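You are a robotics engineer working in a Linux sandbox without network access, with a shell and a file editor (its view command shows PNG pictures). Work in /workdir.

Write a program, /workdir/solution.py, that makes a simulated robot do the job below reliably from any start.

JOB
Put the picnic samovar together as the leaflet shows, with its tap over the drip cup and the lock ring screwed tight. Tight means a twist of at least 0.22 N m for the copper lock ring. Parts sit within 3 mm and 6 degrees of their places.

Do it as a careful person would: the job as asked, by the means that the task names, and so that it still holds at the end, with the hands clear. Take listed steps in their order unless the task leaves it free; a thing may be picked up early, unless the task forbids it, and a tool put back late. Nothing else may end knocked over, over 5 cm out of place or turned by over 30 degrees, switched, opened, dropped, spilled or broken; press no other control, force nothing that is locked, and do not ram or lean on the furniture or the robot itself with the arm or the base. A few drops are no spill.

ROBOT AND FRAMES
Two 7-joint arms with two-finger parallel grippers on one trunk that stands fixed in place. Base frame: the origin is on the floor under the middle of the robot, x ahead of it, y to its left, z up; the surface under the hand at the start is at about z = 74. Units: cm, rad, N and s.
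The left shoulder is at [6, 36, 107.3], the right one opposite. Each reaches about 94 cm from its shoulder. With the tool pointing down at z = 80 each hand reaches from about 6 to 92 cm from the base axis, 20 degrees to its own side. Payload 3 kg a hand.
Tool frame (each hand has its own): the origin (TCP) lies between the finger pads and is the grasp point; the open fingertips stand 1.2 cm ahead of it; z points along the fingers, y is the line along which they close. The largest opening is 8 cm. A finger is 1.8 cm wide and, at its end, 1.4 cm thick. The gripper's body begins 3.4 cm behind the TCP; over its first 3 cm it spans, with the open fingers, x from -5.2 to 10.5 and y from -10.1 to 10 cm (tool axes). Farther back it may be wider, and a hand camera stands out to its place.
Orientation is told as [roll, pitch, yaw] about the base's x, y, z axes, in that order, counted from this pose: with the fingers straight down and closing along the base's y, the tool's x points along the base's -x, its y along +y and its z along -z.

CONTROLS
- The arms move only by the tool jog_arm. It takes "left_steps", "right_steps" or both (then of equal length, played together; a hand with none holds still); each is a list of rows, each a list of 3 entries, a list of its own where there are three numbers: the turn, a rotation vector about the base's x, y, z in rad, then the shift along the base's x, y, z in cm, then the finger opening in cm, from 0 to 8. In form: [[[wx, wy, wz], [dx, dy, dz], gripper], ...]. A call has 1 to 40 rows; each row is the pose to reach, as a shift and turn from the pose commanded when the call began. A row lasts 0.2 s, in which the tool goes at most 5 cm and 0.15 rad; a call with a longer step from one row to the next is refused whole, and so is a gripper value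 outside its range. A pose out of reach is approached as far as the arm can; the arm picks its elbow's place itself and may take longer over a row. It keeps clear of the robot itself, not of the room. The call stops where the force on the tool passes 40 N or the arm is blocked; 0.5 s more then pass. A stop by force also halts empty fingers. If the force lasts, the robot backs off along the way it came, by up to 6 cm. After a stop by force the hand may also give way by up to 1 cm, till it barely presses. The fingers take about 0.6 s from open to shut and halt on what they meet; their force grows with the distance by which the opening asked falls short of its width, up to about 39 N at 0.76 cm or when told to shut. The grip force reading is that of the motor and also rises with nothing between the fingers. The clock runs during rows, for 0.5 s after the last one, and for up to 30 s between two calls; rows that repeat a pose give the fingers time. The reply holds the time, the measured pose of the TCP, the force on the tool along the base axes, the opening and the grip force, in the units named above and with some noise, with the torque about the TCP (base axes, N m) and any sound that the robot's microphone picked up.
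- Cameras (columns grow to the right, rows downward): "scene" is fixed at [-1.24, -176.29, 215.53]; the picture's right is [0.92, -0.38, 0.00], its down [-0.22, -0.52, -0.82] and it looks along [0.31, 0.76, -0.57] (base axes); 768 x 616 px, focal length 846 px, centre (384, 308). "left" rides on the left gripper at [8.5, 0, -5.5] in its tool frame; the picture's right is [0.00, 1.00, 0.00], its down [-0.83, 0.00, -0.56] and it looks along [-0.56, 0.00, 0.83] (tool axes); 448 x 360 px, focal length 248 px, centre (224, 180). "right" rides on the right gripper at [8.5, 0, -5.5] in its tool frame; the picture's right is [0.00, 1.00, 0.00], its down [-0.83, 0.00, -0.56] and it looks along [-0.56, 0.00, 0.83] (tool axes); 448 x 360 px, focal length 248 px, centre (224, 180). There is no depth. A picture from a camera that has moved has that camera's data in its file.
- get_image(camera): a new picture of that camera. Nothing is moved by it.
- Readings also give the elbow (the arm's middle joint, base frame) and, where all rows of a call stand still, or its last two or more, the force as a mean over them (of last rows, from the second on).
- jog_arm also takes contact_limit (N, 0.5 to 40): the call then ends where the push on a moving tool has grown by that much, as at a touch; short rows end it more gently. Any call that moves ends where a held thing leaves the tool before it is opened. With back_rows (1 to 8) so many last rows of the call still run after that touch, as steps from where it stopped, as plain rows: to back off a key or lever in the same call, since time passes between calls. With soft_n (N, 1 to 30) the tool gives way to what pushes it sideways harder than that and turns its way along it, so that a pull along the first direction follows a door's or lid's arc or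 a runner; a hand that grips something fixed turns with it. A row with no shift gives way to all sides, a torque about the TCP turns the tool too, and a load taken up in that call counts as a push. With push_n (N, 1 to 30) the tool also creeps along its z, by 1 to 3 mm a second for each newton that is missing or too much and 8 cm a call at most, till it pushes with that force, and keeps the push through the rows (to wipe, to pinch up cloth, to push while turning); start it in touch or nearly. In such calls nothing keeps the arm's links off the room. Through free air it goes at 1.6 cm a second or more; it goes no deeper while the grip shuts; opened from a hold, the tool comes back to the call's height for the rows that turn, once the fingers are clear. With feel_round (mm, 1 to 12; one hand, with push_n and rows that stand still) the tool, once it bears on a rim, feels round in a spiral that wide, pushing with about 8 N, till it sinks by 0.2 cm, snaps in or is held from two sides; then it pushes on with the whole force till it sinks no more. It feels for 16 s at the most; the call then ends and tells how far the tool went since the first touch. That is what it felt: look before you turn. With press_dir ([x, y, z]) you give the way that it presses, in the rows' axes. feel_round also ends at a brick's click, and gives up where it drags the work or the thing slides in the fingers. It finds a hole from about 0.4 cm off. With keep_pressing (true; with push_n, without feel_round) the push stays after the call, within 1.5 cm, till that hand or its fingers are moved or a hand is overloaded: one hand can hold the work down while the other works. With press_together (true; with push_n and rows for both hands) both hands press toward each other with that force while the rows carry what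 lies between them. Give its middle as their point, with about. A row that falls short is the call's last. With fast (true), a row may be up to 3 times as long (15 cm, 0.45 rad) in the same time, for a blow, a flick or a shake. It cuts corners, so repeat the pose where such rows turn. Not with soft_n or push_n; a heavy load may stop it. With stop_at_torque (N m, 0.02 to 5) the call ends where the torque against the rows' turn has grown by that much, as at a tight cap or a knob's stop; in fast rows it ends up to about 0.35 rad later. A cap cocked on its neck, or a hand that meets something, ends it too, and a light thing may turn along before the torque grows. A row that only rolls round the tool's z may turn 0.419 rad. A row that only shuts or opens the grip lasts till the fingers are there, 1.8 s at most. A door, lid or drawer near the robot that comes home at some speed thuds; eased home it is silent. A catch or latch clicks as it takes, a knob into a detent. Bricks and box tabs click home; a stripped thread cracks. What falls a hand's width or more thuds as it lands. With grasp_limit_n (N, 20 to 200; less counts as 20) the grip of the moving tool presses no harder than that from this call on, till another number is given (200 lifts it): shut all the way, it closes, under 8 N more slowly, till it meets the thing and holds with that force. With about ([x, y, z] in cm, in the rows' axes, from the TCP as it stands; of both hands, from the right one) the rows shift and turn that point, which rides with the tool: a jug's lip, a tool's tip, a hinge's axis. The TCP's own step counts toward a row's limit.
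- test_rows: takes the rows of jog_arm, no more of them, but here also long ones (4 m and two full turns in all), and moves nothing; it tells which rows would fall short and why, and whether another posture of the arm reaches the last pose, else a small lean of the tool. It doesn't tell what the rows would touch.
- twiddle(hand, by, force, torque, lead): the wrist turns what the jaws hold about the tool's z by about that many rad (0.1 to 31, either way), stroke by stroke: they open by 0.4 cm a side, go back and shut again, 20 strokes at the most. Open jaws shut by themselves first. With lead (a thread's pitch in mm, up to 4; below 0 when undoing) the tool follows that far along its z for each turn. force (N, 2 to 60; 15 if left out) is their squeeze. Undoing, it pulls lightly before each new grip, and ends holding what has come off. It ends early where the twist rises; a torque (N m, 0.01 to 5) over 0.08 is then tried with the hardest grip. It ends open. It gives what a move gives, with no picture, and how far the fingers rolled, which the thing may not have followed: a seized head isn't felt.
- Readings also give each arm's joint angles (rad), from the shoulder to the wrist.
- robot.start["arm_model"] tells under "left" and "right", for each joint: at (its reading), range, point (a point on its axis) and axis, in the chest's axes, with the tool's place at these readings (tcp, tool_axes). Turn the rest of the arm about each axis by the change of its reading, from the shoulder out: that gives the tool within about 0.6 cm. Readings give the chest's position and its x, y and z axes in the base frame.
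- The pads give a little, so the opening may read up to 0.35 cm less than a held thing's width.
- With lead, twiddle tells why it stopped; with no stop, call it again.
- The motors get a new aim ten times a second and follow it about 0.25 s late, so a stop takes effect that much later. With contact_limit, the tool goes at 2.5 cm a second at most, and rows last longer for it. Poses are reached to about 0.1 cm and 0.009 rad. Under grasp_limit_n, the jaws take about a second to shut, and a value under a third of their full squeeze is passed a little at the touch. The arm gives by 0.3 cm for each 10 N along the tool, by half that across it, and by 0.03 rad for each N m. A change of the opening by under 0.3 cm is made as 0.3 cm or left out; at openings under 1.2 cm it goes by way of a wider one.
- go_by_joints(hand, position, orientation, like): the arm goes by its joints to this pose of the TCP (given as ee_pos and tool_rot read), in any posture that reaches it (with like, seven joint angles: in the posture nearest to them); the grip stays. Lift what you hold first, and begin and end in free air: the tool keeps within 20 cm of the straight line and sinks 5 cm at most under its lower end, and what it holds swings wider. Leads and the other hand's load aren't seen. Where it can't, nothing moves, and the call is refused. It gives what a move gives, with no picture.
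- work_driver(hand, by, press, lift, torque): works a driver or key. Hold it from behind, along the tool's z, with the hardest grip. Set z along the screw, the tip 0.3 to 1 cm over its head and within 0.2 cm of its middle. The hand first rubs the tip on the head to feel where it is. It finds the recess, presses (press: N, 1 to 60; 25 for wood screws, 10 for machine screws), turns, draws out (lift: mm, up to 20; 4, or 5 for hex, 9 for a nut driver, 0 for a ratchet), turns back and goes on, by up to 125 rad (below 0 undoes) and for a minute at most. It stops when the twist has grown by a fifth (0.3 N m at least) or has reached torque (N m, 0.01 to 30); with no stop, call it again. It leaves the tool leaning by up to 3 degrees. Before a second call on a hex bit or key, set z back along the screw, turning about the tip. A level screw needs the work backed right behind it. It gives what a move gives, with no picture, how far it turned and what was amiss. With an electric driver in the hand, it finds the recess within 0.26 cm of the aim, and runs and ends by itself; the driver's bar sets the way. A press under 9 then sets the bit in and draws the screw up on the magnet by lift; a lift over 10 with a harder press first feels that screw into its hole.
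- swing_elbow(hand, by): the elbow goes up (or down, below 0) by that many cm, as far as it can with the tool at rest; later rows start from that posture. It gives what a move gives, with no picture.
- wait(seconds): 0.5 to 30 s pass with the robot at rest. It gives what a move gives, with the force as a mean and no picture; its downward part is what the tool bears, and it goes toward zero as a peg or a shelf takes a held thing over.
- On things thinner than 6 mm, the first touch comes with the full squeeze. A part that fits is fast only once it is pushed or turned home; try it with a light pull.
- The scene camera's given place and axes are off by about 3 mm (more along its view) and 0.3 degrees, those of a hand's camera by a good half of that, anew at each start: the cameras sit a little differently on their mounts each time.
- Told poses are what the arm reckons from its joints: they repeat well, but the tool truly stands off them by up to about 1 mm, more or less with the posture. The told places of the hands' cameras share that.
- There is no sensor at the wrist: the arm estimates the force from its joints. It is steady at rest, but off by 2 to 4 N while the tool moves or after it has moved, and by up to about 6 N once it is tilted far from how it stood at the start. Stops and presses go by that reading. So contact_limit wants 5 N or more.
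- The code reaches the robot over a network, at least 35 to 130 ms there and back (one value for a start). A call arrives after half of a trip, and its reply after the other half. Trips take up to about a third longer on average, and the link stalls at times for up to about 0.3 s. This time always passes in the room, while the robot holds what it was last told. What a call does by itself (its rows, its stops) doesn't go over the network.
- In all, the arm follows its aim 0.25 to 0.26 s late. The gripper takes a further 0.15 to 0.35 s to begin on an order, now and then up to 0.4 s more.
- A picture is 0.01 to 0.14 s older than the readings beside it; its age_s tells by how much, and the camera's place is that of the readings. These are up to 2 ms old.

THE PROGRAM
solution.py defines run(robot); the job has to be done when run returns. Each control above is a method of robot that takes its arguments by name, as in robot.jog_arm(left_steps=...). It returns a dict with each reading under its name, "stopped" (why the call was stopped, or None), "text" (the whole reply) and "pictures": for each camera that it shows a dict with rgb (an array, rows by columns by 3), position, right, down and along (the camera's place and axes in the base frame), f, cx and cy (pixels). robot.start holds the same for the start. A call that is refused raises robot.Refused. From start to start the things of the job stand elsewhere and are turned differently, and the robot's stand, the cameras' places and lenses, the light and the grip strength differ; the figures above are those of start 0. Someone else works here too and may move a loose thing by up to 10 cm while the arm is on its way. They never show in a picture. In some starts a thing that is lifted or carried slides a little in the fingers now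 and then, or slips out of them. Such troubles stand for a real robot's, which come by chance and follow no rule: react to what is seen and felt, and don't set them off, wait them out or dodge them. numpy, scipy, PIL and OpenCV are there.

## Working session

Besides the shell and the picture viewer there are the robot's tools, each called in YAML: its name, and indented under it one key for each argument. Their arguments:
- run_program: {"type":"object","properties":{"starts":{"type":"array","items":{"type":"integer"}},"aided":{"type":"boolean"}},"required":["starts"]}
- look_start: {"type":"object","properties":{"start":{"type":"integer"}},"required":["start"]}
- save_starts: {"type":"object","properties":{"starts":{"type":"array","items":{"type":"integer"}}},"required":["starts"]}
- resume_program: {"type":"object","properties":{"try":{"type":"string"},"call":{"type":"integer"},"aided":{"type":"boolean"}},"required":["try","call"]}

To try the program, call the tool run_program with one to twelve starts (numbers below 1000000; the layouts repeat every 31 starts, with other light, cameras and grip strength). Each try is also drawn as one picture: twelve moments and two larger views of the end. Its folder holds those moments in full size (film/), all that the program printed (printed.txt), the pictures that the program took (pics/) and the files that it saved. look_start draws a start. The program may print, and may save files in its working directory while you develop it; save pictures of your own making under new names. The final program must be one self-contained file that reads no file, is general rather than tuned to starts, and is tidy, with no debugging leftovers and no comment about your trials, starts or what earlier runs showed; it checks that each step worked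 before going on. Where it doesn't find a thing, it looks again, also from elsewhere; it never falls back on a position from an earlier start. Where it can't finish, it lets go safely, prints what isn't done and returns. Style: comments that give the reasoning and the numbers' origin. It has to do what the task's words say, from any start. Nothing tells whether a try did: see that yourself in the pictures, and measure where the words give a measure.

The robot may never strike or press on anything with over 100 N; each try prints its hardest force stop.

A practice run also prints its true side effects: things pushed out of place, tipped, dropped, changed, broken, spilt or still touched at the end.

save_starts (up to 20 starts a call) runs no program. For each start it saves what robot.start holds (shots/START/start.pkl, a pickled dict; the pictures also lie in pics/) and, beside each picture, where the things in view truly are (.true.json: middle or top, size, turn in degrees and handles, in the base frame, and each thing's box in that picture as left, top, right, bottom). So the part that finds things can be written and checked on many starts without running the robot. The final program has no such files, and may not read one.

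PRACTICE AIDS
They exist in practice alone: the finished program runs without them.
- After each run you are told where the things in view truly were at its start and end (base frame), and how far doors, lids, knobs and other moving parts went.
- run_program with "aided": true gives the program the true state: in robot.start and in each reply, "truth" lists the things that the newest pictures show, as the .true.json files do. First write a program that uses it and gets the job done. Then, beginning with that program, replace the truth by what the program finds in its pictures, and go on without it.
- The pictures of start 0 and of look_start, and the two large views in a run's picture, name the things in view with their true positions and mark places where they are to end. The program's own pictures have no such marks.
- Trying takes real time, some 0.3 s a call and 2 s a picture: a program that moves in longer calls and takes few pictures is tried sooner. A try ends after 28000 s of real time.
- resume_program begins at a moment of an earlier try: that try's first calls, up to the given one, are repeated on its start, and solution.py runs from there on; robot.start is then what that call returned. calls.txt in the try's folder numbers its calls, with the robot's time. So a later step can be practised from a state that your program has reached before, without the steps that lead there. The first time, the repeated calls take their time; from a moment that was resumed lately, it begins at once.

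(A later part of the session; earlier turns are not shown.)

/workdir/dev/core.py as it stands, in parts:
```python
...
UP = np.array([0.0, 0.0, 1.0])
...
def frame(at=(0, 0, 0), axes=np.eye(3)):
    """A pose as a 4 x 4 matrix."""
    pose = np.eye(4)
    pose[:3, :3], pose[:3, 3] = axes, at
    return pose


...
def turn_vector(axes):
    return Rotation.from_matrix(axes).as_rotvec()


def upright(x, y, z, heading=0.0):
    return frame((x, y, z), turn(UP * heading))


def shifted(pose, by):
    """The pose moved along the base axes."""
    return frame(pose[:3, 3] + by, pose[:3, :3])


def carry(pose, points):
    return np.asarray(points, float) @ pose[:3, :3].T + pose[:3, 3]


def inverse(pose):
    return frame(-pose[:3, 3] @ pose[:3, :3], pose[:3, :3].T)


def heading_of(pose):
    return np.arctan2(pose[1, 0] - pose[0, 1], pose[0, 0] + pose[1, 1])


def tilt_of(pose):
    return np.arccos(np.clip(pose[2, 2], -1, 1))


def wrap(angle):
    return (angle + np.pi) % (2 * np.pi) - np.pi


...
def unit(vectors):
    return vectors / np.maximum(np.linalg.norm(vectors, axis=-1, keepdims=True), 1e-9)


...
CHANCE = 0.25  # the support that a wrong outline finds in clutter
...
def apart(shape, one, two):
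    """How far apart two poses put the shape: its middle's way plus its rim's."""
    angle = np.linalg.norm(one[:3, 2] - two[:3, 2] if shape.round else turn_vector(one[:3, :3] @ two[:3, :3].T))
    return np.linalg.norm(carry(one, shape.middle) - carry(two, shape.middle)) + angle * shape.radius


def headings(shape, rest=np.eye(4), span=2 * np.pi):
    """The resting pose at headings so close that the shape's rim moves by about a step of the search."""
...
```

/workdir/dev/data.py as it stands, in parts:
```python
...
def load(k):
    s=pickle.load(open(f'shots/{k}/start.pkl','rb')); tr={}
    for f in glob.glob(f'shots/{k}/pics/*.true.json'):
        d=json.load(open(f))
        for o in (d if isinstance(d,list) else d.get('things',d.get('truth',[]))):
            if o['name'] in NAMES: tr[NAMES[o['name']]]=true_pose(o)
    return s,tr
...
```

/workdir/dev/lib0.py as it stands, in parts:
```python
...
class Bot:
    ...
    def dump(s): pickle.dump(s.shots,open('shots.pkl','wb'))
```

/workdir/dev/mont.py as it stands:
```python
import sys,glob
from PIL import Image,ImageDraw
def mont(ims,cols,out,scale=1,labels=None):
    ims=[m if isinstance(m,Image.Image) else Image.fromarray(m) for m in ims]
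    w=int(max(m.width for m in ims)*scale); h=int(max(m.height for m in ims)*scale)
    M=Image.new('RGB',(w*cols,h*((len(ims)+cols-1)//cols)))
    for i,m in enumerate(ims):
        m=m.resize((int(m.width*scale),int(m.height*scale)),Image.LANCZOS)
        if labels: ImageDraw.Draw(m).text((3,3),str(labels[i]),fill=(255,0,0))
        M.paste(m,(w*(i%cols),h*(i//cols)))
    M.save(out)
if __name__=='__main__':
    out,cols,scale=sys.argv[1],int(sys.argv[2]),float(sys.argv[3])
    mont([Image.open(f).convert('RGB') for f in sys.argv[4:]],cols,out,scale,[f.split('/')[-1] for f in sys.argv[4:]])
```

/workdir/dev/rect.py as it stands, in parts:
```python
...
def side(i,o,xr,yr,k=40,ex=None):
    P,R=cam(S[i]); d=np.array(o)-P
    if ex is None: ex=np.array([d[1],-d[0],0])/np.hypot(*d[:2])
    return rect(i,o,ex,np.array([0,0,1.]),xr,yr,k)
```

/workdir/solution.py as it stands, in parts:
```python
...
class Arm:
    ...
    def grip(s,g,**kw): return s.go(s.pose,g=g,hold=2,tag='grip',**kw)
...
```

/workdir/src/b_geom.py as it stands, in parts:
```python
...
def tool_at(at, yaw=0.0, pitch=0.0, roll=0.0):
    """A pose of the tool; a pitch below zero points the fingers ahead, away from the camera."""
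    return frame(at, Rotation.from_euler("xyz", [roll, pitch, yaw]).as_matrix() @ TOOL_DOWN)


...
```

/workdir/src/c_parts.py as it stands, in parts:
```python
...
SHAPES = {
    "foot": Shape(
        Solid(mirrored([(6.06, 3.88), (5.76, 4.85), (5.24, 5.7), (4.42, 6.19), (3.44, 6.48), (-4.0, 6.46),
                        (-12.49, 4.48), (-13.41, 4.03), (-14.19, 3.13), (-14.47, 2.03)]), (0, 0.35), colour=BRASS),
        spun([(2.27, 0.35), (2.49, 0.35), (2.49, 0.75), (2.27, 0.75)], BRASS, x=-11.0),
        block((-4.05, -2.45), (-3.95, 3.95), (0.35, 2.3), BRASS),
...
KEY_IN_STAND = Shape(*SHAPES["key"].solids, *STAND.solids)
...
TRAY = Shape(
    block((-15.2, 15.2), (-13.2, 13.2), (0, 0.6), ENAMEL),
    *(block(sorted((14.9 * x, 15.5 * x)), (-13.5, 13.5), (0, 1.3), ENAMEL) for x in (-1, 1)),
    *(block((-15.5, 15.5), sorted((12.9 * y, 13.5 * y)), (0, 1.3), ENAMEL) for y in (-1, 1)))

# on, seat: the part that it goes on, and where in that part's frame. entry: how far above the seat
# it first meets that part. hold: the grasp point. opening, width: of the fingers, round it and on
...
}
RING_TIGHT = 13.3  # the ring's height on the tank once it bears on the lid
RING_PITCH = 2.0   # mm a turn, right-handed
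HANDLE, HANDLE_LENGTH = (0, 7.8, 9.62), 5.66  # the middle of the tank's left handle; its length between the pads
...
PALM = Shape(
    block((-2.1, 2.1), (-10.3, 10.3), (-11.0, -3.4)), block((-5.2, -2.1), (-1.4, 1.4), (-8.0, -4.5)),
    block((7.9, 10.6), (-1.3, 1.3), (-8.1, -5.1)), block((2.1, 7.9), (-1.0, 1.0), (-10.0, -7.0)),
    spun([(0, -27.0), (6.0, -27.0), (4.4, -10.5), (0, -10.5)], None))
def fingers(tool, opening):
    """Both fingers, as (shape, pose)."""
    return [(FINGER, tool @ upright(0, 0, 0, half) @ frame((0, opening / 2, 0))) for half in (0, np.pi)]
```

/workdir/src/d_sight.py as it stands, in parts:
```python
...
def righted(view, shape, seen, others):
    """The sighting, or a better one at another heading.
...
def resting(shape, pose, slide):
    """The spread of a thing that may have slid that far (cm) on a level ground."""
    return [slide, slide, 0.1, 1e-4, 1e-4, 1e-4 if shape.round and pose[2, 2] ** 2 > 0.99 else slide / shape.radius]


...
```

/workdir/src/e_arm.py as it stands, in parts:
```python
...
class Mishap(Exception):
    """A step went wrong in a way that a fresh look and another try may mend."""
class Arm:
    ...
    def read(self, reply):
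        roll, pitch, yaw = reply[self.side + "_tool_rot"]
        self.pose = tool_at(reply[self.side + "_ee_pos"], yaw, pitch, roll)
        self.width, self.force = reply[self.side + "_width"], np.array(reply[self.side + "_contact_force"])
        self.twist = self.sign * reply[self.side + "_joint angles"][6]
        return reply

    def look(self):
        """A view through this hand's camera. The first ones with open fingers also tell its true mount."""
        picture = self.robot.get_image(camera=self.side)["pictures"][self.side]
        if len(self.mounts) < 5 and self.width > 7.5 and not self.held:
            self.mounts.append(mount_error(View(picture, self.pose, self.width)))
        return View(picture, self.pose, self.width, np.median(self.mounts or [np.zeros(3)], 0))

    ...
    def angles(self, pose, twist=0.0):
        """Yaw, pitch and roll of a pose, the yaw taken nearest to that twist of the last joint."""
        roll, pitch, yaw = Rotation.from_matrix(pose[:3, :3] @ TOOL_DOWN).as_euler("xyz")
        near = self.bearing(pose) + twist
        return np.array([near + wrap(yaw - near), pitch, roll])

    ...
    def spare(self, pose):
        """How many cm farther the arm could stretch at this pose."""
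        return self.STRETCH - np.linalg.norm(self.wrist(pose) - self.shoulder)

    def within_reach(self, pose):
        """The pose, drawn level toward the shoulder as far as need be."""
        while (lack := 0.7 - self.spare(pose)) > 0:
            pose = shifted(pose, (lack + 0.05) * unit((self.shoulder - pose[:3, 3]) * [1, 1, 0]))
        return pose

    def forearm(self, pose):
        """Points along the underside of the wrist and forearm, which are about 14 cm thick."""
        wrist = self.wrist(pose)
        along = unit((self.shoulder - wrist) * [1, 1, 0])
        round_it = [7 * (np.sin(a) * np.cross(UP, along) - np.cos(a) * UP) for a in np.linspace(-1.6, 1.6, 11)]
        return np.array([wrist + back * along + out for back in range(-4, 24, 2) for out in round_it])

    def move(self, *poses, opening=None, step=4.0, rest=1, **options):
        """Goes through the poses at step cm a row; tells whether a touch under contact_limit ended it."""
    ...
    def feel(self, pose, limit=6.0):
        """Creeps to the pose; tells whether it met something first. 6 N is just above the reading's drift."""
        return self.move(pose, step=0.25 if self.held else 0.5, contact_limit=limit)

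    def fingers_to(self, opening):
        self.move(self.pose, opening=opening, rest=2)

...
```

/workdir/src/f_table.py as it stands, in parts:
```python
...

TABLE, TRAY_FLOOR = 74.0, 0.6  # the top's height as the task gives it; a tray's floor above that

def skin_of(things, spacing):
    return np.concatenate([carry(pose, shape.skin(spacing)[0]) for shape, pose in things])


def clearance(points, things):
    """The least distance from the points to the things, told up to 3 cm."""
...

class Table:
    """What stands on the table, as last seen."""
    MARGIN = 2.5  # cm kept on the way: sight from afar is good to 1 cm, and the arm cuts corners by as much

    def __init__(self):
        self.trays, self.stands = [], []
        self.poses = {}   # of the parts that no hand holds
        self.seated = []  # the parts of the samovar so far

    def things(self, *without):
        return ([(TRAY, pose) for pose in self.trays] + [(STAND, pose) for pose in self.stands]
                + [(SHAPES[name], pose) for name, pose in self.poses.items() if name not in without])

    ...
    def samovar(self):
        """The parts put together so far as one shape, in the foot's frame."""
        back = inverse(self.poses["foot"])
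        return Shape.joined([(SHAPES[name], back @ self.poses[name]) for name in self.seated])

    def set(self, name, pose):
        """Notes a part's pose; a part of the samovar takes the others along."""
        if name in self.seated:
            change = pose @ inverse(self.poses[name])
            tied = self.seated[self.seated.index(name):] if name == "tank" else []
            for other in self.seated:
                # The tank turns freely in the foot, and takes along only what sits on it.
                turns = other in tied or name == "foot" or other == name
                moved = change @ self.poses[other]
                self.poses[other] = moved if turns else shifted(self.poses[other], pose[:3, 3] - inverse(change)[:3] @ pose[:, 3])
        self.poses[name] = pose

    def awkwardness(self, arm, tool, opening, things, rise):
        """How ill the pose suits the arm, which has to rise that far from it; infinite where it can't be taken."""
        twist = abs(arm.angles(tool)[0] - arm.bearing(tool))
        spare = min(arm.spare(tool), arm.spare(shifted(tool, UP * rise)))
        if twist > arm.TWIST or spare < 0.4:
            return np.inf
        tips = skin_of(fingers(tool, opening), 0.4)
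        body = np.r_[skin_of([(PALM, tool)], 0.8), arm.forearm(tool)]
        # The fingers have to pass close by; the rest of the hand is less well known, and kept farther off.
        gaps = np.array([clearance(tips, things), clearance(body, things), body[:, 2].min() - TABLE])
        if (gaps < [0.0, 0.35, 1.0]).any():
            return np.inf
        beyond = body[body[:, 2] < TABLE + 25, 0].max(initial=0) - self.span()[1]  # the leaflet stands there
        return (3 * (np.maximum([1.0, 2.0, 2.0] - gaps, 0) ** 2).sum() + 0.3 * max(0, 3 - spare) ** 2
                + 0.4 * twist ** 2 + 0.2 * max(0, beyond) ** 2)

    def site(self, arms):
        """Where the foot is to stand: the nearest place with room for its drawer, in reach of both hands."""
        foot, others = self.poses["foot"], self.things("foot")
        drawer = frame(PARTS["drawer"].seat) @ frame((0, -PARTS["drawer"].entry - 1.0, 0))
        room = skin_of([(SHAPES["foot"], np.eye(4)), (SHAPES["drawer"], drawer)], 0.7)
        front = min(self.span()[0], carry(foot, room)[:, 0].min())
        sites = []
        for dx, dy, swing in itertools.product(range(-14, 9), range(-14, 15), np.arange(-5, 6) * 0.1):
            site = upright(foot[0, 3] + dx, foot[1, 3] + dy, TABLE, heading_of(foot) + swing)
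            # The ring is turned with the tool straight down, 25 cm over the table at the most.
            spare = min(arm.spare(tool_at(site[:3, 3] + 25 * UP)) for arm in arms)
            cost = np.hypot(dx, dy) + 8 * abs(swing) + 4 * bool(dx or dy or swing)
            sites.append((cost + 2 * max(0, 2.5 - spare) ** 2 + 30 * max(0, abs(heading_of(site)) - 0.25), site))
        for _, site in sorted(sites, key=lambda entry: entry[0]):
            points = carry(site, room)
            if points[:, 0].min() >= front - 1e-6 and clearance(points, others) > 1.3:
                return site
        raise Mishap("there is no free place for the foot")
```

```bash
cd /workdir && python3 - <<'E'
import re
s=open('src/f_table.py').read()
a=s.index('    def set(self, name, pose):'); b=s.index('    def awkwardness(')
s=s[:a]+'''    def set(self, name, pose):
        """Notes a part's pose. In the samovar all parts shift with it, and those that it bears turn with it."""
        if name in self.seated:
            old = self.poses[name]
            for other in self.seated:
                self.poses[other] = (pose @ inverse(old) @ self.poses[other] if bears(name, other)
                                     else shifted(self.poses[other], pose[:3, 3] - old[:3, 3]))
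        self.poses[name] = pose

'''+s[b:]
s=s.replace('''class Table:''','''def bears(lower, upper):
    return upper is not None and (upper == lower or bears(lower, PARTS[upper].on))


class Table:''')
s=s.replace('''drawer = frame(PARTS["drawer"].seat) @ frame((0, -PARTS["drawer"].entry - 1.0, 0))''','''drawer = frame(np.add(PARTS["drawer"].seat, PARTS["drawer"].entry))''')
s=s.replace("    def site(self, arms):",'''    def plan(self, name, seat, arms):
        """The arm, its pose against the part, and the part's turn in its seat that are the least awkward."""
        part, pose, others = PARTS[name], self.poses[name], self.things(name)
        rise, plans = headroom(name), []
        for arm, lean in itertools.product(arms, LEANS):
            toll = 4 * abs(lean) + 12 * lean ** 2
            if plans and toll > min(plan[0] for plan in plans):
                continue
            # A lean lowers a corner of the 1.8 cm wide fingertips; the grasp rises by as much.
            hold = part.hold + UP * (0.9 * abs(np.sin(lean)) - 1.2 * (1 - np.cos(lean)))
            grasps = [tool_at(hold, yaw, lean) for yaw in part.closing]
            picks = [self.awkwardness(arm, pose @ grasp, part.opening, self.things(), 3) for grasp in grasps]
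            if min(picks) == np.inf:
                continue
            puts = [self.awkwardness(arm, seat @ grasp, part.opening, others, part.entry[2] + rise) for grasp in grasps]
            for (i, one), (j, two) in itertools.product(enumerate(part.closing), repeat=2):
                if np.abs(wrap(two - one - part.alike)).min() < 1e-6:
                    plans.append((toll + picks[i] + puts[j], arm, grasps[i], upright(0, 0, 0, two - one)))
        cost, *plan = min(plans, key=lambda plan: plan[0], default=(np.inf,))
        if cost == np.inf:
            raise Mishap(f"neither hand can take the {name} where it lies")
        return plan

    def site(self, arms):''')
s=s.replace('''def bears(''','''def headroom(name):
    """How far the tool rises from a grasp till its fingertips, 1.2 cm ahead, are over the part."""
    return SHAPES[name].top - PARTS[name].hold[2] + 1.2


def bears(''')
s=s.replace("TABLE, TRAY_FLOOR =","LEANS = (0, -0.1, -0.2, -0.3, -0.45, 0.15)  # rad; leaning ahead adds about 3 cm of reach for each 0.2\nTABLE, TRAY_FLOOR =")
open('src/f_table.py','w').write(s)
s=open('src/c_parts.py').read()
a=s.index('# on, seat:'); b=s.index('RING_TIGHT')
s=s[:a]+'''# on, seat: the part that it goes on, and where in that part's frame. entry: from where, counted from
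# the seat, it slides in. hold: the grasp point. opening, width: of the fingers, round it and on it.
# closing: the tool's yaws against the part that suit its faces. alike: the turns that change nothing.
Part = collections.namedtuple("Part", "on seat entry hold opening width closing alike")
ANY, HALF, ONE = np.arange(24) * np.pi / 12, np.array([0, np.pi]), np.zeros(1)
PARTS = {  # in the leaflet's order
    "foot": Part(None, None, UP * 0.3, (0, 0, 5.8), 8.0, 6.36, ANY, ONE),
    "cup": Part("foot", (-10.98, 0, 0.4), UP * 0.35, (0, 0, 2.3), 7.6, 5.6, ANY, ANY),
    "drawer": Part("foot", (0, -4.05, 0.4), np.array([0, -7.2, 0]), (0, -1.75, 1.4), 3.5, 1.2, ONE + np.pi / 2, ONE),
    "grate": Part("foot", (0, 0, 4.6), UP * 1.4, (0, 0, 2.85), 2.3, 1.12, ANY, ANY),
    "tank": Part("foot", (0, 0, 5.2), UP * 0.8, (0, 0, 14.3), 6.5, 3.8, ANY, ONE),
    "key": Part("tank", (-8.51, 0, 2.6), UP * 2.0, (0, 0, 4.2), 4.5, 2.46, HALF, HALF),
    "lid": Part("tank", (0, 0, 10.7), UP * 5.1, (0, 0, 2.85), 7.5, 4.93, ANY, ANY),
    "ring": Part("tank", (0, 0, 13.9), UP * 1.9, (0, 0, 1.35), 7.5, 5.57, ANY, ANY),
    "crown": Part("tank", (0, 0, 14.5), UP * 1.3, (0, 0, 2.6), 7.6, 5.74, ANY, ANY),
    "pot": Part("crown", (0, 0, 2.2), UP * 0.9, (0, 0, 6.4), 6.4, 4.45, ANY, ONE),
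    "cover": Part("pot", (0, 0, 5.2), UP * 0.6, (0, 0, 2.9), 3.5, 1.29, ANY, ANY),
}
'''+s[b:]
open('src/c_parts.py','w').write(s)
E
cat > src/g_job.py <<'E'
# ---------------------------------------------------------------- the job

SURE, DOUBTFUL = 0.42, 0.3  # supports: a part's true outline gets 0.5 to 0.9, a wrong one about CHANCE
# Places of the TCP, 30 cm over the table. The first three show all of it; the others look behind things.
LOOKOUTS = [(60, -32), (60, 30), (60, 1), (64, -52), (64, 52), (70, -16), (70, 16), (50, -12), (50, 12)]
TWIST = 0.38  # N m: well over the 0.22 asked for, and under what the pads can pass on without slipping


class Job:
    def __init__(self, robot):
        self.robot, self.table = robot, Table()
        self.arms = [Arm(robot, side) for side in ("left", "right")]
        self.homes = {}  # where the parts were first taken from

    # ------------------------------------------------------------ getting about

    def travel(self, arm, goal, opening=None):
        """Straight up, across and straight down; a load is kept low and rises only where it has to."""
        start, end = arm.angles(arm.pose, arm.twist), arm.angles(goal)
        distance = max(np.linalg.norm((goal - arm.pose)[:2, 3]), 12 * np.abs(end - start).max())
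        shares = np.linspace(0, 1, int(distance) + 2)
        way = [tool_at(arm.pose[:3, 3] + s * (goal - arm.pose)[:3, 3], *(start + s * (end - start))) for s in shares]
        body = carry(inverse(arm.pose), skin_of(arm.things() + fingers(arm.pose, opening or arm.width), 1.0))
        relief, slope = self.table.relief(), 1.5 if arm.held else 0.3

        def lowest(pose):
            points = np.r_[carry(pose, body), arm.forearm(pose)]
            return pose[2, 3] + (relief(points) - points[:, 2]).max()

        for _ in range(2):  # drawing a pose within reach may bring it over other things
            needs = np.array([lowest(pose) for pose in way])
            needs[[0, -1]] = np.maximum(needs[[0, -1]], [arm.pose[2, 3], goal[2, 3]])
            heights = (needs - slope * distance * np.abs(shares[:, None] - shares)).max(1)
            way = [arm.within_reach(shifted(pose, UP * (z - pose[2, 3]))) for pose, z in zip(way, heights)]
        if way[0][2, 3] > arm.pose[2, 3] + 0.5:
            arm.move(way[0], step=2.0 if arm.held else 3.0, rest=0)
        arm.move(*way[1:], opening=opening, step=3.0 if arm.held else 4.0, rest=0)
        arm.move(goal, step=2.0)

    def park(self, arm):
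        """Takes a hand back to its own side, off the table."""
        place = tool_at((46, 40 * arm.sign, TABLE + 31))
        if np.linalg.norm((place - arm.pose)[:3, 3]) > 3:
            self.travel(arm, place)

    def other(self, arm):
        return self.arms[arm is self.arms[0]]

    # ------------------------------------------------------------ finding things

    def survey(self, wanted):
        """Looks over the whole table, from more and more places while something is missing."""
        views = []
        for x, y in LOOKOUTS:
            arm = self.arms[y < 0]
            if np.abs(self.other(arm).pose[1, 3] - y) < 45:
                self.park(self.other(arm))
            place = tool_at((x, y, TABLE + 30))
            while clearance(skin_of([(PALM, place), *fingers(place, 8)], 1.0), self.table.things()) < 2:
                place = shifted(place, (-1, 0, 1))
            self.travel(arm, arm.within_reach(place), opening=8)
            views.append(arm.look())
            if len(views) >= 3 and not self.identify(views, first=len(views) == 3):
                return
        if wanted not in self.table.poses or "foot" not in self.table.poses:
            raise Mishap(f"the {wanted} is nowhere to be seen")

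    def identify(self, views, first):
        """Finds in the views what is not where it was last seen; gives the names of what is still missing."""
        table = self.table
        if first:
            table.trays = []
        for view in views if first else views[-1:]:
            merit, pose = search(view, TRAY, headings(TRAY, span=np.pi), lambda points: TABLE, [])
            if merit > SURE and all(np.linalg.norm((pose - tray)[:2, 3]) > 20 for tray in table.trays):
                table.trays.append(fit(views, TRAY, pose, resting(TRAY, pose, 0.4)).pose)
        if first and table.seated:
            self.find_samovar(views)
        for name in [name for name in table.poses if name not in table.seated] * first:
            pose = table.poses[name]
            seen = fit(views, SHAPES[name], pose, resting(SHAPES[name], pose, 0.2), table.things(name))
            if seen.support > SURE and seen.share > 0.4:
                table.poses[name] = seen.pose
            else:
                del table.poses[name]
        # The large parts come first, so that their edges can't be taken for the small ones'.
        for names in (("foot", "tank", "lid", "pot"), PARTS, PARTS):
            missing = [name for name in names if name not in table.poses]
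            table.stands = table.stands * ("key" not in missing)
            found = [(*search(view, KEY_IN_STAND if name == "key" else SHAPES[name],
                              headings(SHAPES[name], span=np.pi if name == "key" else 2 * np.pi),
                              table.level, table.things()), name)
                     for name in missing for view in (views if first else views[-1:])]
            for merit, pose, name in sorted(found, key=lambda entry: -entry[0]):
                parts = [thing for thing in table.things() if thing[0] is not TRAY]
                if merit > SURE and name not in table.poses and clearance(skin_of([(SHAPES[name], pose)], 0.5), parts) > -0.4:
                    shape = KEY_IN_STAND if name == "key" else SHAPES[name]
                    table.poses[name] = fit(views, shape, pose, resting(shape, pose, 0.2), table.things()).pose
                    table.stands += [table.poses[name]] * (name == "key")
        return [name for name in PARTS if name not in table.poses] + ["tray"] * (len(table.trays) < 2)

    def find_samovar(self, views):
        table, shape = self.table, self.table.samovar()
        pose, others = table.poses["foot"], table.things(*table.seated)
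        seen = fit(views, shape, pose, resting(shape, pose, 0.4), others)
        if seen.support < SURE:
            merit, pose = max((search(view, shape, headings(shape), table.level, []) for view in views),
                              key=lambda entry: entry[0])
            if merit > seen.support:
                seen = fit(views, shape, pose, resting(shape, pose, 0.4), others)
        table.set("foot", seen.pose)

    def locate(self, name, views, slide, load=()):
        """Measures a standing part anew, near where it was last seen."""
        shape, pose = SHAPES[name], self.table.poses[name]
        seen = fit(views, shape, pose, resting(shape, pose, slide), [*self.table.things(name), *load])
        if seen.support < DOUBTFUL:
            raise Mishap(f"the {name} is not where it was")
        self.table.set(name, seen.pose)
        return seen

    def locate_held(self, arm, view):
        """Measures the held part anew. Between the pads it can only slide along them and tip round their axis."""
        shape, expected = SHAPES[arm.held], arm.pose @ arm.grip
        firm, slid = (fit([view], shape, expected, spread, self.table.things(), about=arm.pose)
                      for spread in ([0.06, 0.04, 0.06, 0.005, 0.01, 0.01], [0.35, 0.05, 0.45, 0.02, 0.1, 0.04]))
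        seen = slid if slid.support > firm.support + 0.05 else firm
        if seen.support < DOUBTFUL:
            raise Mishap(f"the {arm.held} has shifted in the fingers")
        arm.grip = inverse(arm.pose) @ seen.pose

    # ------------------------------------------------------------ taking and placing

    def pick(self, name, arm, grasp):
        table, part, shape = self.table, PARTS[name], SHAPES[name]

        def over(height):
            return arm.within_reach(shifted(table.poses[name] @ grasp, UP * height))

        self.park(self.other(arm))
        self.travel(arm, over(headroom(name) + 5), opening=part.opening)
        views = [arm.look()]
        seen = self.locate(name, views, 0.35)
        if name in ("tank", "pot") and apart(shape, righted(views[0], shape, seen, table.things(name)).pose, seen.pose) > 2:
            del table.poses[name]
            raise Mishap(f"the {name} faces another way")
        arm.move(over(headroom(name) + 0.8), step=2.0)
        if arm.feel(over(0), 8) and arm.pose[2, 3] > over(0.25)[2, 3]:
            raise Mishap(f"the fingers met something over the {name}")
        views.append(arm.look())
        self.locate(name, views, 0.1)
        if np.linalg.norm((over(0) - arm.pose)[:3, 3]) > 0.1:
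            arm.feel(over(0), 8)
        arm.fingers_to(0)
        if abs(arm.width - part.width) > 0.3:
            arm.fingers_to(part.opening)
            raise Mishap(f"the fingers missed the {name}")
        pose = table.poses.pop(name)
        self.homes.setdefault(name, pose)
        # Closing has drawn the part to the middle between the pads.
        arm.held, arm.grip = name, inverse(arm.pose) @ pose
        arm.grip[1, 3] -= carry(arm.grip, part.hold)[1]
        arm.move(arm.within_reach(shifted(arm.pose, UP * 2.0)), step=0.7, rest=0)

    def put(self, arm, seat):
        """Brings the held part into its seat, which is a function, as the part under it is measured anew."""
        name, part = arm.held, PARTS[arm.held]
        inward = -unit(part.entry)

        def tool(offset):
            return shifted(seat(), self.table.poses[part.on][:3, :3] @ offset if part.on else offset) @ inverse(arm.grip)

        def short():
            return (tool(np.zeros(3)) - arm.pose)[:3, 3] @ way

        def measure(views, slide):
            views.append(arm.look())
            self.locate_held(arm, views[-1])
            if part.on:
                self.locate(part.on, views, slide, [(SHAPES[name], view.tool @ arm.grip) for view in views[-1:]])

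        way, views = unit((tool(inward) - tool(np.zeros(3)))[:3, 3]), []
        self.travel(arm, arm.within_reach(tool(part.entry + 3.5 * UP)))
        measure(views, 0.2)
        for attempt in range(3):
            arm.move(tool(part.entry + 0.9 * UP), step=1.0)
            measure(views, 0.08)
            arm.move(tool(part.entry + 0.4 * UP * abs(inward[2])), step=0.5)
            arm.feel(tool(0.6 * inward), 6 + 3 * attempt)
            if short() > 0.2 and attempt:
                arm.move(arm.pose, rest=3, push_n=10, feel_round=3, press_dir=way.tolist())
            if short() < 0.2:
                return
            arm.move(tool(part.entry), step=0.7, rest=0)
        raise Mishap(f"the {name} does not go into its seat")

    def let_go(self, arm):
        name = arm.held
        self.table.poses[name], arm.held = arm.pose @ arm.grip, None
        arm.fingers_to(PARTS[name].opening)
        arm.move(shifted(arm.pose, UP * 0.5), arm.within_reach(shifted(arm.pose, UP * (headroom(name) + 4))), step=1.5)

    def put_back(self, arm):
        """Sets the held part down where it came from."""
        home = self.homes[arm.held]
        turns = [home @ upright(0, 0, 0, angle) @ inverse(arm.grip) for angle in PARTS[arm.held].alike]
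        tool = min(turns, key=lambda tool: self.table.awkwardness(arm, tool, arm.width, self.table.things(), 2))
        self.travel(arm, arm.within_reach(shifted(tool, UP * 2.5)))
        arm.feel(shifted(tool, -UP))
        self.let_go(arm)

    def misfit(self, name, view):
        """How far (cm) and by what angle (rad) the view shows a part off its seat."""
        table, part, shape = self.table, PARTS[name], SHAPES[name]
        self.locate(part.on, [view], 0.1)
        spread = [0.15, 0.15, 0.15, 0.02, 0.02, 1e-4 if shape.round else 0.04]
        seat = min((table.seat(name) @ upright(0, 0, 0, angle) for angle in part.alike),
                   key=lambda pose: apart(shape, pose, table.poses[name]))
        seen = fit([view], shape, seat, spread, table.things(name))
        if seen.support < DOUBTFUL:
            raise Mishap(f"the {name} is not to be seen in its seat")
        off = inverse(seat) @ seen.pose
        return seen.pose, np.linalg.norm(off[:3, 3]), np.linalg.norm(turn_vector(off[:3, :3]))

    def front_view(self, arm):
        """A view from over the drip cup, which shows the foot, the tank and its tap together."""
        foot = self.table.poses["foot"]
        self.travel(arm, arm.within_reach(foot @ tool_at((-13, 0, 27))), opening=8)
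        return arm.look()

    def assemble(self, name):
        table = self.table
        site = table.site(self.arms) if name == "foot" else None
        if name == "foot" and apart(SHAPES[name], site, table.poses[name]) < 0.5:
            return
        arm, grasp, spin = table.plan(name, site if name == "foot" else table.seat(name), self.arms)
        self.pick(name, arm, grasp)
        self.put(arm, lambda: site if name == "foot" else table.seat(name) @ spin)
        self.let_go(arm)
        view = self.front_view(arm) if name in ("foot", "tank") else arm.look()
        if name == "foot":
            self.locate(name, [view], 0.2)
            return
        table.poses[name], distance, angle = self.misfit(name, view)
        if distance > 0.35 or angle > 0.09:
            raise Mishap(f"the {name} sits {distance:.1f} cm and {np.degrees(angle):.0f} degrees off")
        pose, seat = table.poses[name], table.seat(name)
        table.poses[name] = upright(*pose[:2, 3], seat[2, 3], heading_of(seat if SHAPES[name].round else pose))

    # ------------------------------------------------------------ the lock ring

    def hold_tank(self, arm):
        """Takes the tank by the handle on this arm's side, and turns its tap squarely over the cup."""
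        table = self.table
        grasps = [tool_at(np.multiply(HANDLE, (1, arm.sign, 1)), -arm.sign * np.pi / 2, lean) for lean in (-1.1, -1.0, -0.9)]
        grasp = min(grasps, key=lambda grasp: sum(
            table.awkwardness(arm, table.poses["tank"] @ grasp @ frame((0, 0, -back)), 8, table.things("tank"), 0)
            for back in (0, 6)))
        self.travel(arm, table.poses["tank"] @ grasp @ frame((0, 0, -6)), opening=8)
        self.locate("tank", [arm.look()], 0.25)
        arm.move(table.poses["tank"] @ grasp @ frame((0, 0, -3)), step=1.5, rest=0)
        if arm.feel(table.poses["tank"] @ grasp, 8) and apart(PALM, arm.pose, table.poses["tank"] @ grasp) > 0.8:
            self.free_tank(arm)
            raise Mishap("the fingers met something at the tank's handle")
        arm.fingers_to(HANDLE_LENGTH - 0.36)  # which presses with about 19 N
        square = upright(*table.poses["tank"][:3, 3], heading_of(table.poses["foot"]))
        arm.move(square @ grasp, step=0.3)
        table.set("tank", square)

    def free_tank(self, arm):
        arm.fingers_to(8)
        arm.move(arm.pose @ frame((0, 0, -6)), step=1.5, rest=0)
        self.park(arm)

    def tighten(self):
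        """Screws the ring down with one hand, while the other keeps the tank from turning along."""
        table = self.table
        grasp = tool_at(PARTS["ring"].hold)
        arm = max(self.arms, key=lambda arm: min(arm.spare(table.poses["ring"] @ grasp), 2) + 0.1 * arm.sign)
        holder = self.other(arm)
        self.travel(arm, arm.within_reach(shifted(table.poses["ring"] @ grasp, (-8, 14 * arm.sign, 10))), opening=7.5)
        self.hold_tank(holder)
        try:
            self.travel(arm, arm.within_reach(shifted(table.poses["ring"] @ grasp, UP * 5)))
            self.locate("ring", [arm.look()], 0.1, holder.things())
            arm.move(shifted(table.poses["ring"] @ grasp, UP * 2), step=1.5)
            arm.feel(table.poses["ring"] @ grasp, 8)
            for _ in range(4):
                reply = arm.read(self.robot.twiddle(hand=arm.side, by=25, force=15, torque=TWIST, lead=RING_PITCH))
                if "rose to the torque" in reply["text"]:
                    break
            else:
                raise Mishap("the lock ring does not come tight")
        finally:
            arm.move(shifted(arm.pose, UP * 0.5), arm.within_reach(shifted(arm.pose, UP * 6)), opening=7.5, step=1.5)
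            self.free_tank(holder)
        table.poses["ring"] = table.poses["tank"] @ frame(UP * RING_TIGHT)

    # ------------------------------------------------------------ the whole

    def persist(self, name, step):
        """Does a step; after a mishap it frees the hands, looks round and tries again."""
        for tries_left in range(4, -1, -1):
            try:
                if tries_left < 4 or name not in self.table.poses:
                    self.survey(name)
                return step()
            except Mishap as mishap:
                print(f"{mishap}; {'trying again' if tries_left else 'giving up'}")
                for arm in self.arms:
                    if arm.held and arm.width < 0.15:
                        arm.held = None
                    elif arm.held:
                        self.put_back(arm)
                if not tries_left:
                    raise

    def run(self):
        for name in PARTS:
            self.persist(name, functools.partial(self.assemble, name))
            self.table.seated.append(name)
            if name == "ring":
                self.persist(name, self.tighten)
        for arm in self.arms:
            self.park(arm)


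def run(robot):
    job = Job(robot)
    try:
        job.run()
    except (Mishap, robot.Refused) as trouble:
        print("Not done:", trouble)
E
cat > dev/tail.py <<'E'


# ======== development instrumentation (not part of the final program)
import pickle, time, traceback
np.set_printoptions(suppress=True, precision=2, linewidth=220)
_LOG = open("log.txt", "w"); _SHOTS = []; _TRUTH = {}; _T0 = time.time(); _ST = {"t": 0, "n": 0}
_NAMES={'samovar foot':'foot','ash drawer':'drawer','samovar tank':'tank','iron grate':'grate','samovar ring lid':'lid','tap key':'key','brass drip cup':'cup','samovar crown':'crown','blue china cover':'cover','blue china pot':'pot','copper lock ring':'ring'}
_OFF={'foot':(4.18,0),'drawer':(0,-1.87),'tank':(2.87,0),'pot':(0,-0.2)}
def _log(*a): print(f"[{_ST['n']:3d} {_ST['t']:5.0f}]", *a, file=_LOG, flush=True)
def _truth(r):
    for o in r.get("truth") or []:
        if o["name"] in _NAMES:
            n=_NAMES[o["name"]]; _TRUTH[n]=(upright(o['centre'][0],o['centre'][1],o['foot_top_z'][0],np.radians(o['yaw']+90))@frame((*_OFF.get(n,(0,0)),0)),o['tilt'],_ST['n'])
def _p(pose): return f"{pose[:3,3]} h{np.degrees(heading_of(pose)):.1f} t{np.degrees(tilt_of(pose)):.1f}"
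class _Robot:
    def __init__(s, r): s._r = r; s.start = r.start; s.Refused = r.Refused
    def __getattr__(s, k):
        f = getattr(s._r, k)
        def call(**kw):
            r = f(**kw); _ST["n"] += 1; _ST["t"] = r.get("time", _ST["t"]); _truth(r)
            if k != "get_image":
                h = kw.get("hand") or ("left" if "left_steps" in kw else "right")
                extra = [l for l in r["text"].split("\n") if l and not l.startswith(("left", "right", "chest", "time", "stopped"))]
                _log(" ", k[:4], h[0], len(kw.get(h + "_steps", [])), {a: b for a, b in kw.items() if "steps" not in a and a != "hand"} or "", r[h + "_ee_pos"], r[h + "_tool_rot"], "F", r[h + "_contact_force"], "w", r[h + "_width"], r[h + "_gripper_force"], (r["stopped"] or "")[:150], str(extra or "")[:400])
            return r
        return call
_look = Arm.look
def _mylook(self):
    got = {}; real = self.robot
    class Tap:
        def get_image(_, **kw): got["r"] = real.get_image(**kw); return got["r"]
    self.robot = Tap(); v = _look(self); self.robot = real
    v.index = len(_SHOTS)
    _SHOTS.append(dict(picture=got["r"]["pictures"][self.side], cam=self.side, tool=self.pose.copy(), width=self.width, mount=np.median(self.mounts or [np.zeros(3)], 0), held=self.held, grip=None if self.grip is None else self.grip.copy(), poses={k: p.copy() for k, p in _JOB[0].table.poses.items()}, trays=list(_JOB[0].table.trays), stands=list(_JOB[0].table.stands), seated=list(_JOB[0].table.seated), truth={n: t for n, t in _TRUTH.items() if t[2] == _ST["n"]}, call=_ST["n"], fits=[]))
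    _log("  look", v.index, self.side); return v
Arm.look = _mylook
_fit = fit; _QUIET = [0]
def fit(views, shape, expected, spread, others=(), about=None):
    seen = _fit(views, shape, expected, spread, others, about)
    if not _QUIET[0]:
        n = next((n for n, s in SHAPES.items() if s is shape), "tray" if shape is TRAY else "key" if shape is KEY_IN_STAND else "stack")
        t = _TRUTH.get(n); e = f"ERR {seen.pose[:3,3]-t[0][:3,3]} h{np.degrees(wrap(heading_of(seen.pose)-heading_of(t[0])))*(not shape.round):.1f} tt{t[1]}" if t and t[2] >= _ST["n"] - 1 else ""
        _log(f"    fit {n}{'*' if about is not None else ''} {[v.index for v in views]} s{spread[0]} sup {seen.support:.2f} sh {seen.share:.2f} n{seen.length} {_p(seen.pose)} d{(seen.pose-expected)[:3,3]}", e)
        _SHOTS[views[-1].index]["fits"].append((n, seen.pose, seen.support))
    return seen
def _quiet(f):
    def g(*a, **k):
        _QUIET[0] += 1
        try: r = f(*a, **k)
        finally: _QUIET[0] -= 1
        if f.__name__ == "search" and r[0] > 0.3: _log("    search", next((n for n, s in SHAPES.items() if s is a[1]), "?"), a[0].index, f"{r[0]:.2f}", _p(r[1]))
        return r
    return g
search = _quiet(search); righted = _quiet(righted)
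def _wrap(cls, name, show=None):
    f = getattr(cls, name)
    def g(self, *a, **k):
        if not show: _log(name.upper(), *[x if isinstance(x, str) else getattr(x, "side", "") for x in a])
        try: r = f(self, *a, **k)
        except Mishap as e: _log("MISHAP in", name, e); raise
        if show: _log(name.upper(), show(a, r))
        return r
    setattr(cls, name, g)
for _n in "survey pick put let_go put_back hold_tank free_tank tighten park".split(): _wrap(Job, _n)
_wrap(Job, "misfit", lambda a, r: f"{a[0]} {r[1]:.2f} {np.degrees(r[2]):.1f}")
_wrap(Table, "plan", lambda a, r: f"{a[0]} {r[0].side} grasp {r[0].angles(_JOB[0].table.poses[a[0]]@r[1])} spin {heading_of(r[2]):.2f}")
_wrap(Table, "site", lambda a, r: _p(r))
_JOB = [None]; _init = Job.__init__
def _myinit(self, robot): _JOB[0] = self; _init(self, robot)
Job.__init__ = _myinit
_run = run
def run(robot):
    _truth(robot.start)
    try: _run(_Robot(robot))
    except Exception: traceback.print_exc(file=_LOG); print(traceback.format_exc()[-600:])
    _log("END", round(time.time() - _T0), "s real"); pickle.dump(_SHOTS, open("shots.pkl", "wb")); print("calls", _ST["n"], "time", _ST["t"], "pictures", len(_SHOTS))
E
cat > dev/build.sh <<'E'
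#!/bin/bash
cd /workdir; cat src/*.py > dev/core.py
if [ "$1" = final ]; then cp dev/core.py solution.py; else cat dev/core.py dev/tail.py > solution.py; fi
python3 -m pyflakes dev/core.py 2>/dev/null; python3 -c "import ast;ast.parse(open('solution.py').read())"
E
sh dev/build.sh
cat > dev/tplan.py <<'E'
from data import *
class R:
    def __init__(s,st): s.start=st
for k in eval(sys.argv[1]):
    s,tr=load(k); s2,tr2=load(k+31); tr={**tr2,**tr}
    if len(tr)<13: print(k,'incomplete',len(tr)); continue
    t0=time.time(); job=Job(R(s)); T=job.table; T.trays=[tr['trayL'],tr['trayR']]; T.stands=[tr['key']]; T.poses={n:tr[n] for n in PARTS}
    site=T.site(job.arms); out=[f"foot {tr['foot'][:2,3]} {np.degrees(heading_of(tr['foot'])):.0f} -> {site[:2,3]} {np.degrees(heading_of(site)):.0f} |"]
    for n in PARTS:
        seat=site if n=='foot' else T.seat(n)
        try:
            arm,g,spin=T.plan(n,seat,job.arms); a=arm.angles(T.poses[n]@g); b=arm.angles(seat@spin@g)
            out.append(f"{n} {arm.side[0]} {a[0]:.1f}/{b[0]:.1f} {a[1]:.2f}".replace('-0.00','0').replace('0.00','0'))
        except Mishap as e: out.append(f"{n} FAIL")
        T.poses[n]=seat; T.seated.append(n)
    print(k,round(time.time()-t0),' '.join(out),flush=True)
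E
(OMP_NUM_THREADS=1 python3 dev/tplan.py "range(10)" > /tmp/s1 2>&1 & OMP_NUM_THREADS=1 python3 dev/tplan.py "range(10,20)" > /tmp/s2 2>&1; wait); cat /tmp/s1 /tmp/s2
```

```text
0 3 foot [76.27 -0.22] -3 -> [74.27 -0.22] -3 | foot r 0.5/0.5 -0.10 cup l -0.5/-0.6 -0.10 drawer r 1.6/1.5 -0.20 grate l 0.2/-0.6 -0.10 tank l -0.3/-0.3 0 key l -0.0/-0.1 -0.30 lid r -0.2/0.5 0 ring l -0.0/-0.6 0 crown r 0.1/0.5 0 pot r 0.6/0.5 -0.10 cover r -0.2/0.5 -0.10
1 4 foot [84.45 -7.46] -19 -> [72.45 -3.46] -13 | foot r 0.5/0.6 -0.30 cup l -0.5/-0.8 -0.10 drawer r 1.7/1.3 -0.20 grate r 0.8/0.6 -0.20 tank l -0.2/-0.5 0 key l 0.0/-0.2 -0.30 lid r -0.1/0.6 0 ring l -0.2/-0.5 0 crown r -0.9/0.6 0 pot r 0.7/0.3 0 cover r -0.1/0.6 0
2 3 foot [76.48  0.13] -1 -> [74.48  0.13] -1 | foot r 0.5/0.5 -0.10 cup l -0.4/-0.5 -0.10 drawer r 1.6/1.6 -0.20 grate l 0.4/-0.5 -0.10 tank l -0.1/-0.3 0 key l 0.1/-0.0 -0.30 lid r -0.2/0.5 -0.10 ring l -0.1/-0.5 0 crown r 0.1/0.5 0 pot r 0.6/0.5 -0.10 cover r -0.2/0.5 -0.10
3 3 foot [83.88  0.91] -18 -> [74.88 -0.09] -12 | foot l -0.6/-0.5 -0.45 cup l -0.5/-0.5 -0.10 drawer r 1.6/1.4 -0.20 grate l 0.3/-0.5 -0.10 tank l -0.2/-0.5 0 key l 0.0/-0.2 -0.30 lid r -0.3/0.6 0 ring l 0.0/-0.5 0 crown r 0.2/0.6 0 pot r 0.5/0.3 -0.10 cover r -0.0/0.6 -0.10
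4 3 foot [73.88 -4.37] -1 -> [72.88 -3.37] -1 | foot r 0.5/0.5 0 cup l -0.6/-0.5 -0.10 drawer r 1.5/1.6 -0.20 grate l 0.2/-0.5 -0.10 tank l -0.3/-0.3 0 key l -0.0/-0.0 -0.30 lid r -0.3/0.5 0 ring l -0.0/-0.5 0 crown r 0.2/0.5 0 pot r 0.5/0.5 0 cover r -0.0/0.5 0
5 3 foot [75.25 -2.31] -7 -> [73.25 -2.31] -7 | foot r 0.4/0.4 0 cup l -0.6/-0.6 -0.10 drawer r 1.5/1.4 -0.20 grate l 0.2/-0.6 -0.10 tank l -0.3/-0.4 0 key l -0.1/-0.1 -0.30 lid r -0.4/0.4 0 ring l -0.1/-0.6 0 crown r -0.1/0.4 0 pot r 0.4/0.4 0 cover r -0.1/0.4 0
6 3 foot [ 81.32 -11.05] 16 -> [75.32 -0.05] 10 | foot r 0.5/0.4 -0.10 cup l -0.5/-0.6 -0.10 drawer r 1.5/1.8 -0.20 grate l 0.3/-0.6 -0.10 tank l -0.5/-0.3 -0.10 key r 0.0/0.2 -0.30 lid r -0.3/0.4 -0.20 ring l 0.0/-0.6 0 crown r -0.1/0.4 -0.10 pot r 0.4/0.7 -0.10 cover r -0.1/0.4 -0.10
7 3 foot [85.07  8.69] 4 -> [75.07 -0.31] 4 | foot l -0.5/-0.5 -0.30 cup l -0.6/-0.5 -0.10 drawer r 1.6/1.6 -0.20 grate l 0.2/-0.5 -0.10 tank l -0.3/-0.2 -0.10 key l -0.1/0.1 -0.30 lid r -0.2/0.6 -0.10 ring l 0.2/-0.5 0 crown r 0.0/0.6 0 pot r 0.5/0.6 -0.10 cover r 0.0/0.6 -0.10
8 3 foot [72.77  4.64] 13 -> [72.77  4.64] 13 | foot l -0.6/-0.6 0 cup l -0.6/-0.6 -0.10 drawer r 1.5/1.8 -0.20 grate l 0.2/-0.6 -0.10 tank l -0.3/-0.0 0 key l -0.1/0.2 -0.30 lid r -0.3/0.5 -0.10 ring l 0.2/-0.6 0 crown r -0.1/0.5 -0.10 pot r 0.5/0.8 -0.10 cover r -0.1/0.5 -0.10
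9 3 foot [78.42  0.15] -16 -> [74.42  0.15] -10 | foot l -0.5/-0.4 -0.10 cup l -0.4/-0.4 -0.10 drawer r 1.5/1.4 -0.20 grate l 0.4/-0.4 -0.10 tank l -0.2/-0.4 0 key l 0.1/-0.2 -0.30 lid r -0.3/0.6 0 ring l -0.2/-0.4 0 crown r -0.1/0.6 0 pot r 0.4/0.3 -0.10 cover r -0.1/0.6 -0.10
10 3 foot [79.92  3.79] 30 -> [74.92  0.79] 19 | foot l -0.3/-0.5 -0.10 cup l 0.9/-0.5 0 drawer FAIL grate l 0.1/-0.5 -0.10 tank l -0.4/0.1 -0.10 key l -0.1/0.3 -0.30 lid r -0.1/0.6 -0.20 ring l 0.1/-0.5 0 crown r 0.1/0.6 -0.10 pot r 0.6/0.8 -0.10 cover r 0.1/0.6 -0.10
11 3 foot [73.39 -6.87] -25 -> [72.39 -2.87] -14 | foot r 0.3/0.5 0 cup l -0.5/-0.5 -0.20 drawer r 1.6/1.3 -0.20 grate l 0.2/-0.5 -0.10 tank l -0.3/-0.5 0 key l -0.0/-0.2 -0.30 lid r -0.2/0.5 0 ring l -0.0/-0.5 0 crown r 0.1/0.5 0 pot r 0.6/0.3 0 cover r -0.2/0.5 0
12 3 foot [83.57 -7.84] -13 -> [73.57 -1.84] -13 | foot r 0.3/0.3 -0.20 cup l -0.6/-0.5 -0.10 drawer r 1.6/1.3 -0.20 grate l 0.2/-0.5 -0.10 tank l -0.3/-0.5 0 key l -0.1/-0.2 -0.30 lid r -0.2/0.6 -0.10 ring l -0.1/-0.5 0 crown r 0.1/0.6 0 pot r 0.6/0.3 0 cover r -0.2/0.6 0
13 4 foot [ 78.76 -12.71] -14 -> [69.76 -7.71] -14 | foot r 0.3/0.3 0 cup l -0.3/-0.8 -0.10 drawer r 1.6/1.3 -0.20 grate l 0.5/-0.5 -0.10 tank l -0.1/-0.5 0 key l 0.2/-0.2 -0.45 lid r -0.3/0.5 0 ring l -0.1/-0.5 0 crown r 0.0/0.5 0 pot r 0.5/0.3 0 cover r -0.3/0.5 0
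14 4 foot [ 79.19 -10.37] -12 -> [71.19 -5.37] -12 | foot r 0.3/0.3 0 cup l -0.5/-0.7 -0.20 drawer r 1.4/1.4 -0.20 grate l 0.3/-0.5 -0.10 tank l -0.3/-0.5 0 key l -0.0/-0.2 -0.30 lid r -0.4/0.3 0 ring l -0.3/-0.5 0 crown r -0.1/0.3 0 pot r 0.4/0.3 0 cover r -0.4/0.3 0
15 4 foot [82.74 -9.92] 15 -> [75.74 -0.92] 4 | foot r 0.5/0.3 -0.20 cup l -0.5/-0.5 -0.10 drawer r 1.5/1.6 -0.20 grate l 0.3/-0.5 -0.10 tank l -0.2/-0.2 -0.10 key FAIL lid r -0.3/0.6 -0.20 ring l -0.2/-0.5 -0.10 crown r -0.1/0.6 -0.10 pot r 0.5/0.6 -0.10 cover r -0.1/0.6 -0.10
16 3 foot [84.37 -4.24] -13 -> [73.37  1.76] -13 | foot r 0.3/0.3 -0.30 cup l -0.4/-0.5 -0.10 drawer r 1.5/1.3 -0.20 grate l 0.3/-0.5 -0.10 tank l -0.2/-0.5 0 key l 0.1/-0.2 -0.30 lid r -0.3/0.6 -0.10 ring l 0.1/-0.5 0 crown r -0.1/0.6 0 pot r 0.5/0.3 -0.10 cover r -0.1/0.6 -0.10
17 3 foot [73.08 -6.55] -2 -> [72.08 -2.55] -2 | foot r 0.5/0.5 0 cup l -0.6/-0.6 -0.10 drawer r 1.6/1.5 -0.20 grate l 0.2/-0.6 -0.10 tank l -0.3/-0.3 0 key l -0.1/-0.0 -0.30 lid r -0.2/0.5 0 ring l -0.1/-0.6 0 crown r 0.0/0.5 0 pot r 0.5/0.5 0 cover r 0.0/0.5 0
18 3 foot [79.32 -5.65] 16 -> [75.32 -0.65] 10 | foot r 0.5/0.4 -0.10 cup l -0.5/-0.6 -0.10 drawer r 1.6/1.8 -0.20 grate l 0.3/-0.6 -0.10 tank l -0.5/-0.3 -0.10 key r 0.1/0.2 -0.45 lid r -0.3/0.4 -0.10 ring l 0.1/-0.6 -0.10 crown r -0.0/0.4 0 pot r 0.5/0.7 -0.10 cover r -0.0/0.4 -0.10
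19 3 foot [80.76 -5.46] -5 -> [73.76 -1.46] -5 | foot r 0.4/0.4 -0.10 cup l -0.4/-0.6 -0.10 drawer r 1.6/1.5 -0.20 grate l 0.4/-0.6 -0.10 tank l -0.2/-0.3 0 key l 0.1/-0.1 -0.30 lid r -0.2/0.4 -0.10 ring l -0.2/-0.6 0 crown r 0.0/0.4 0 pot r 0.6/0.4 0 cover r 0.0/0.4 0
```

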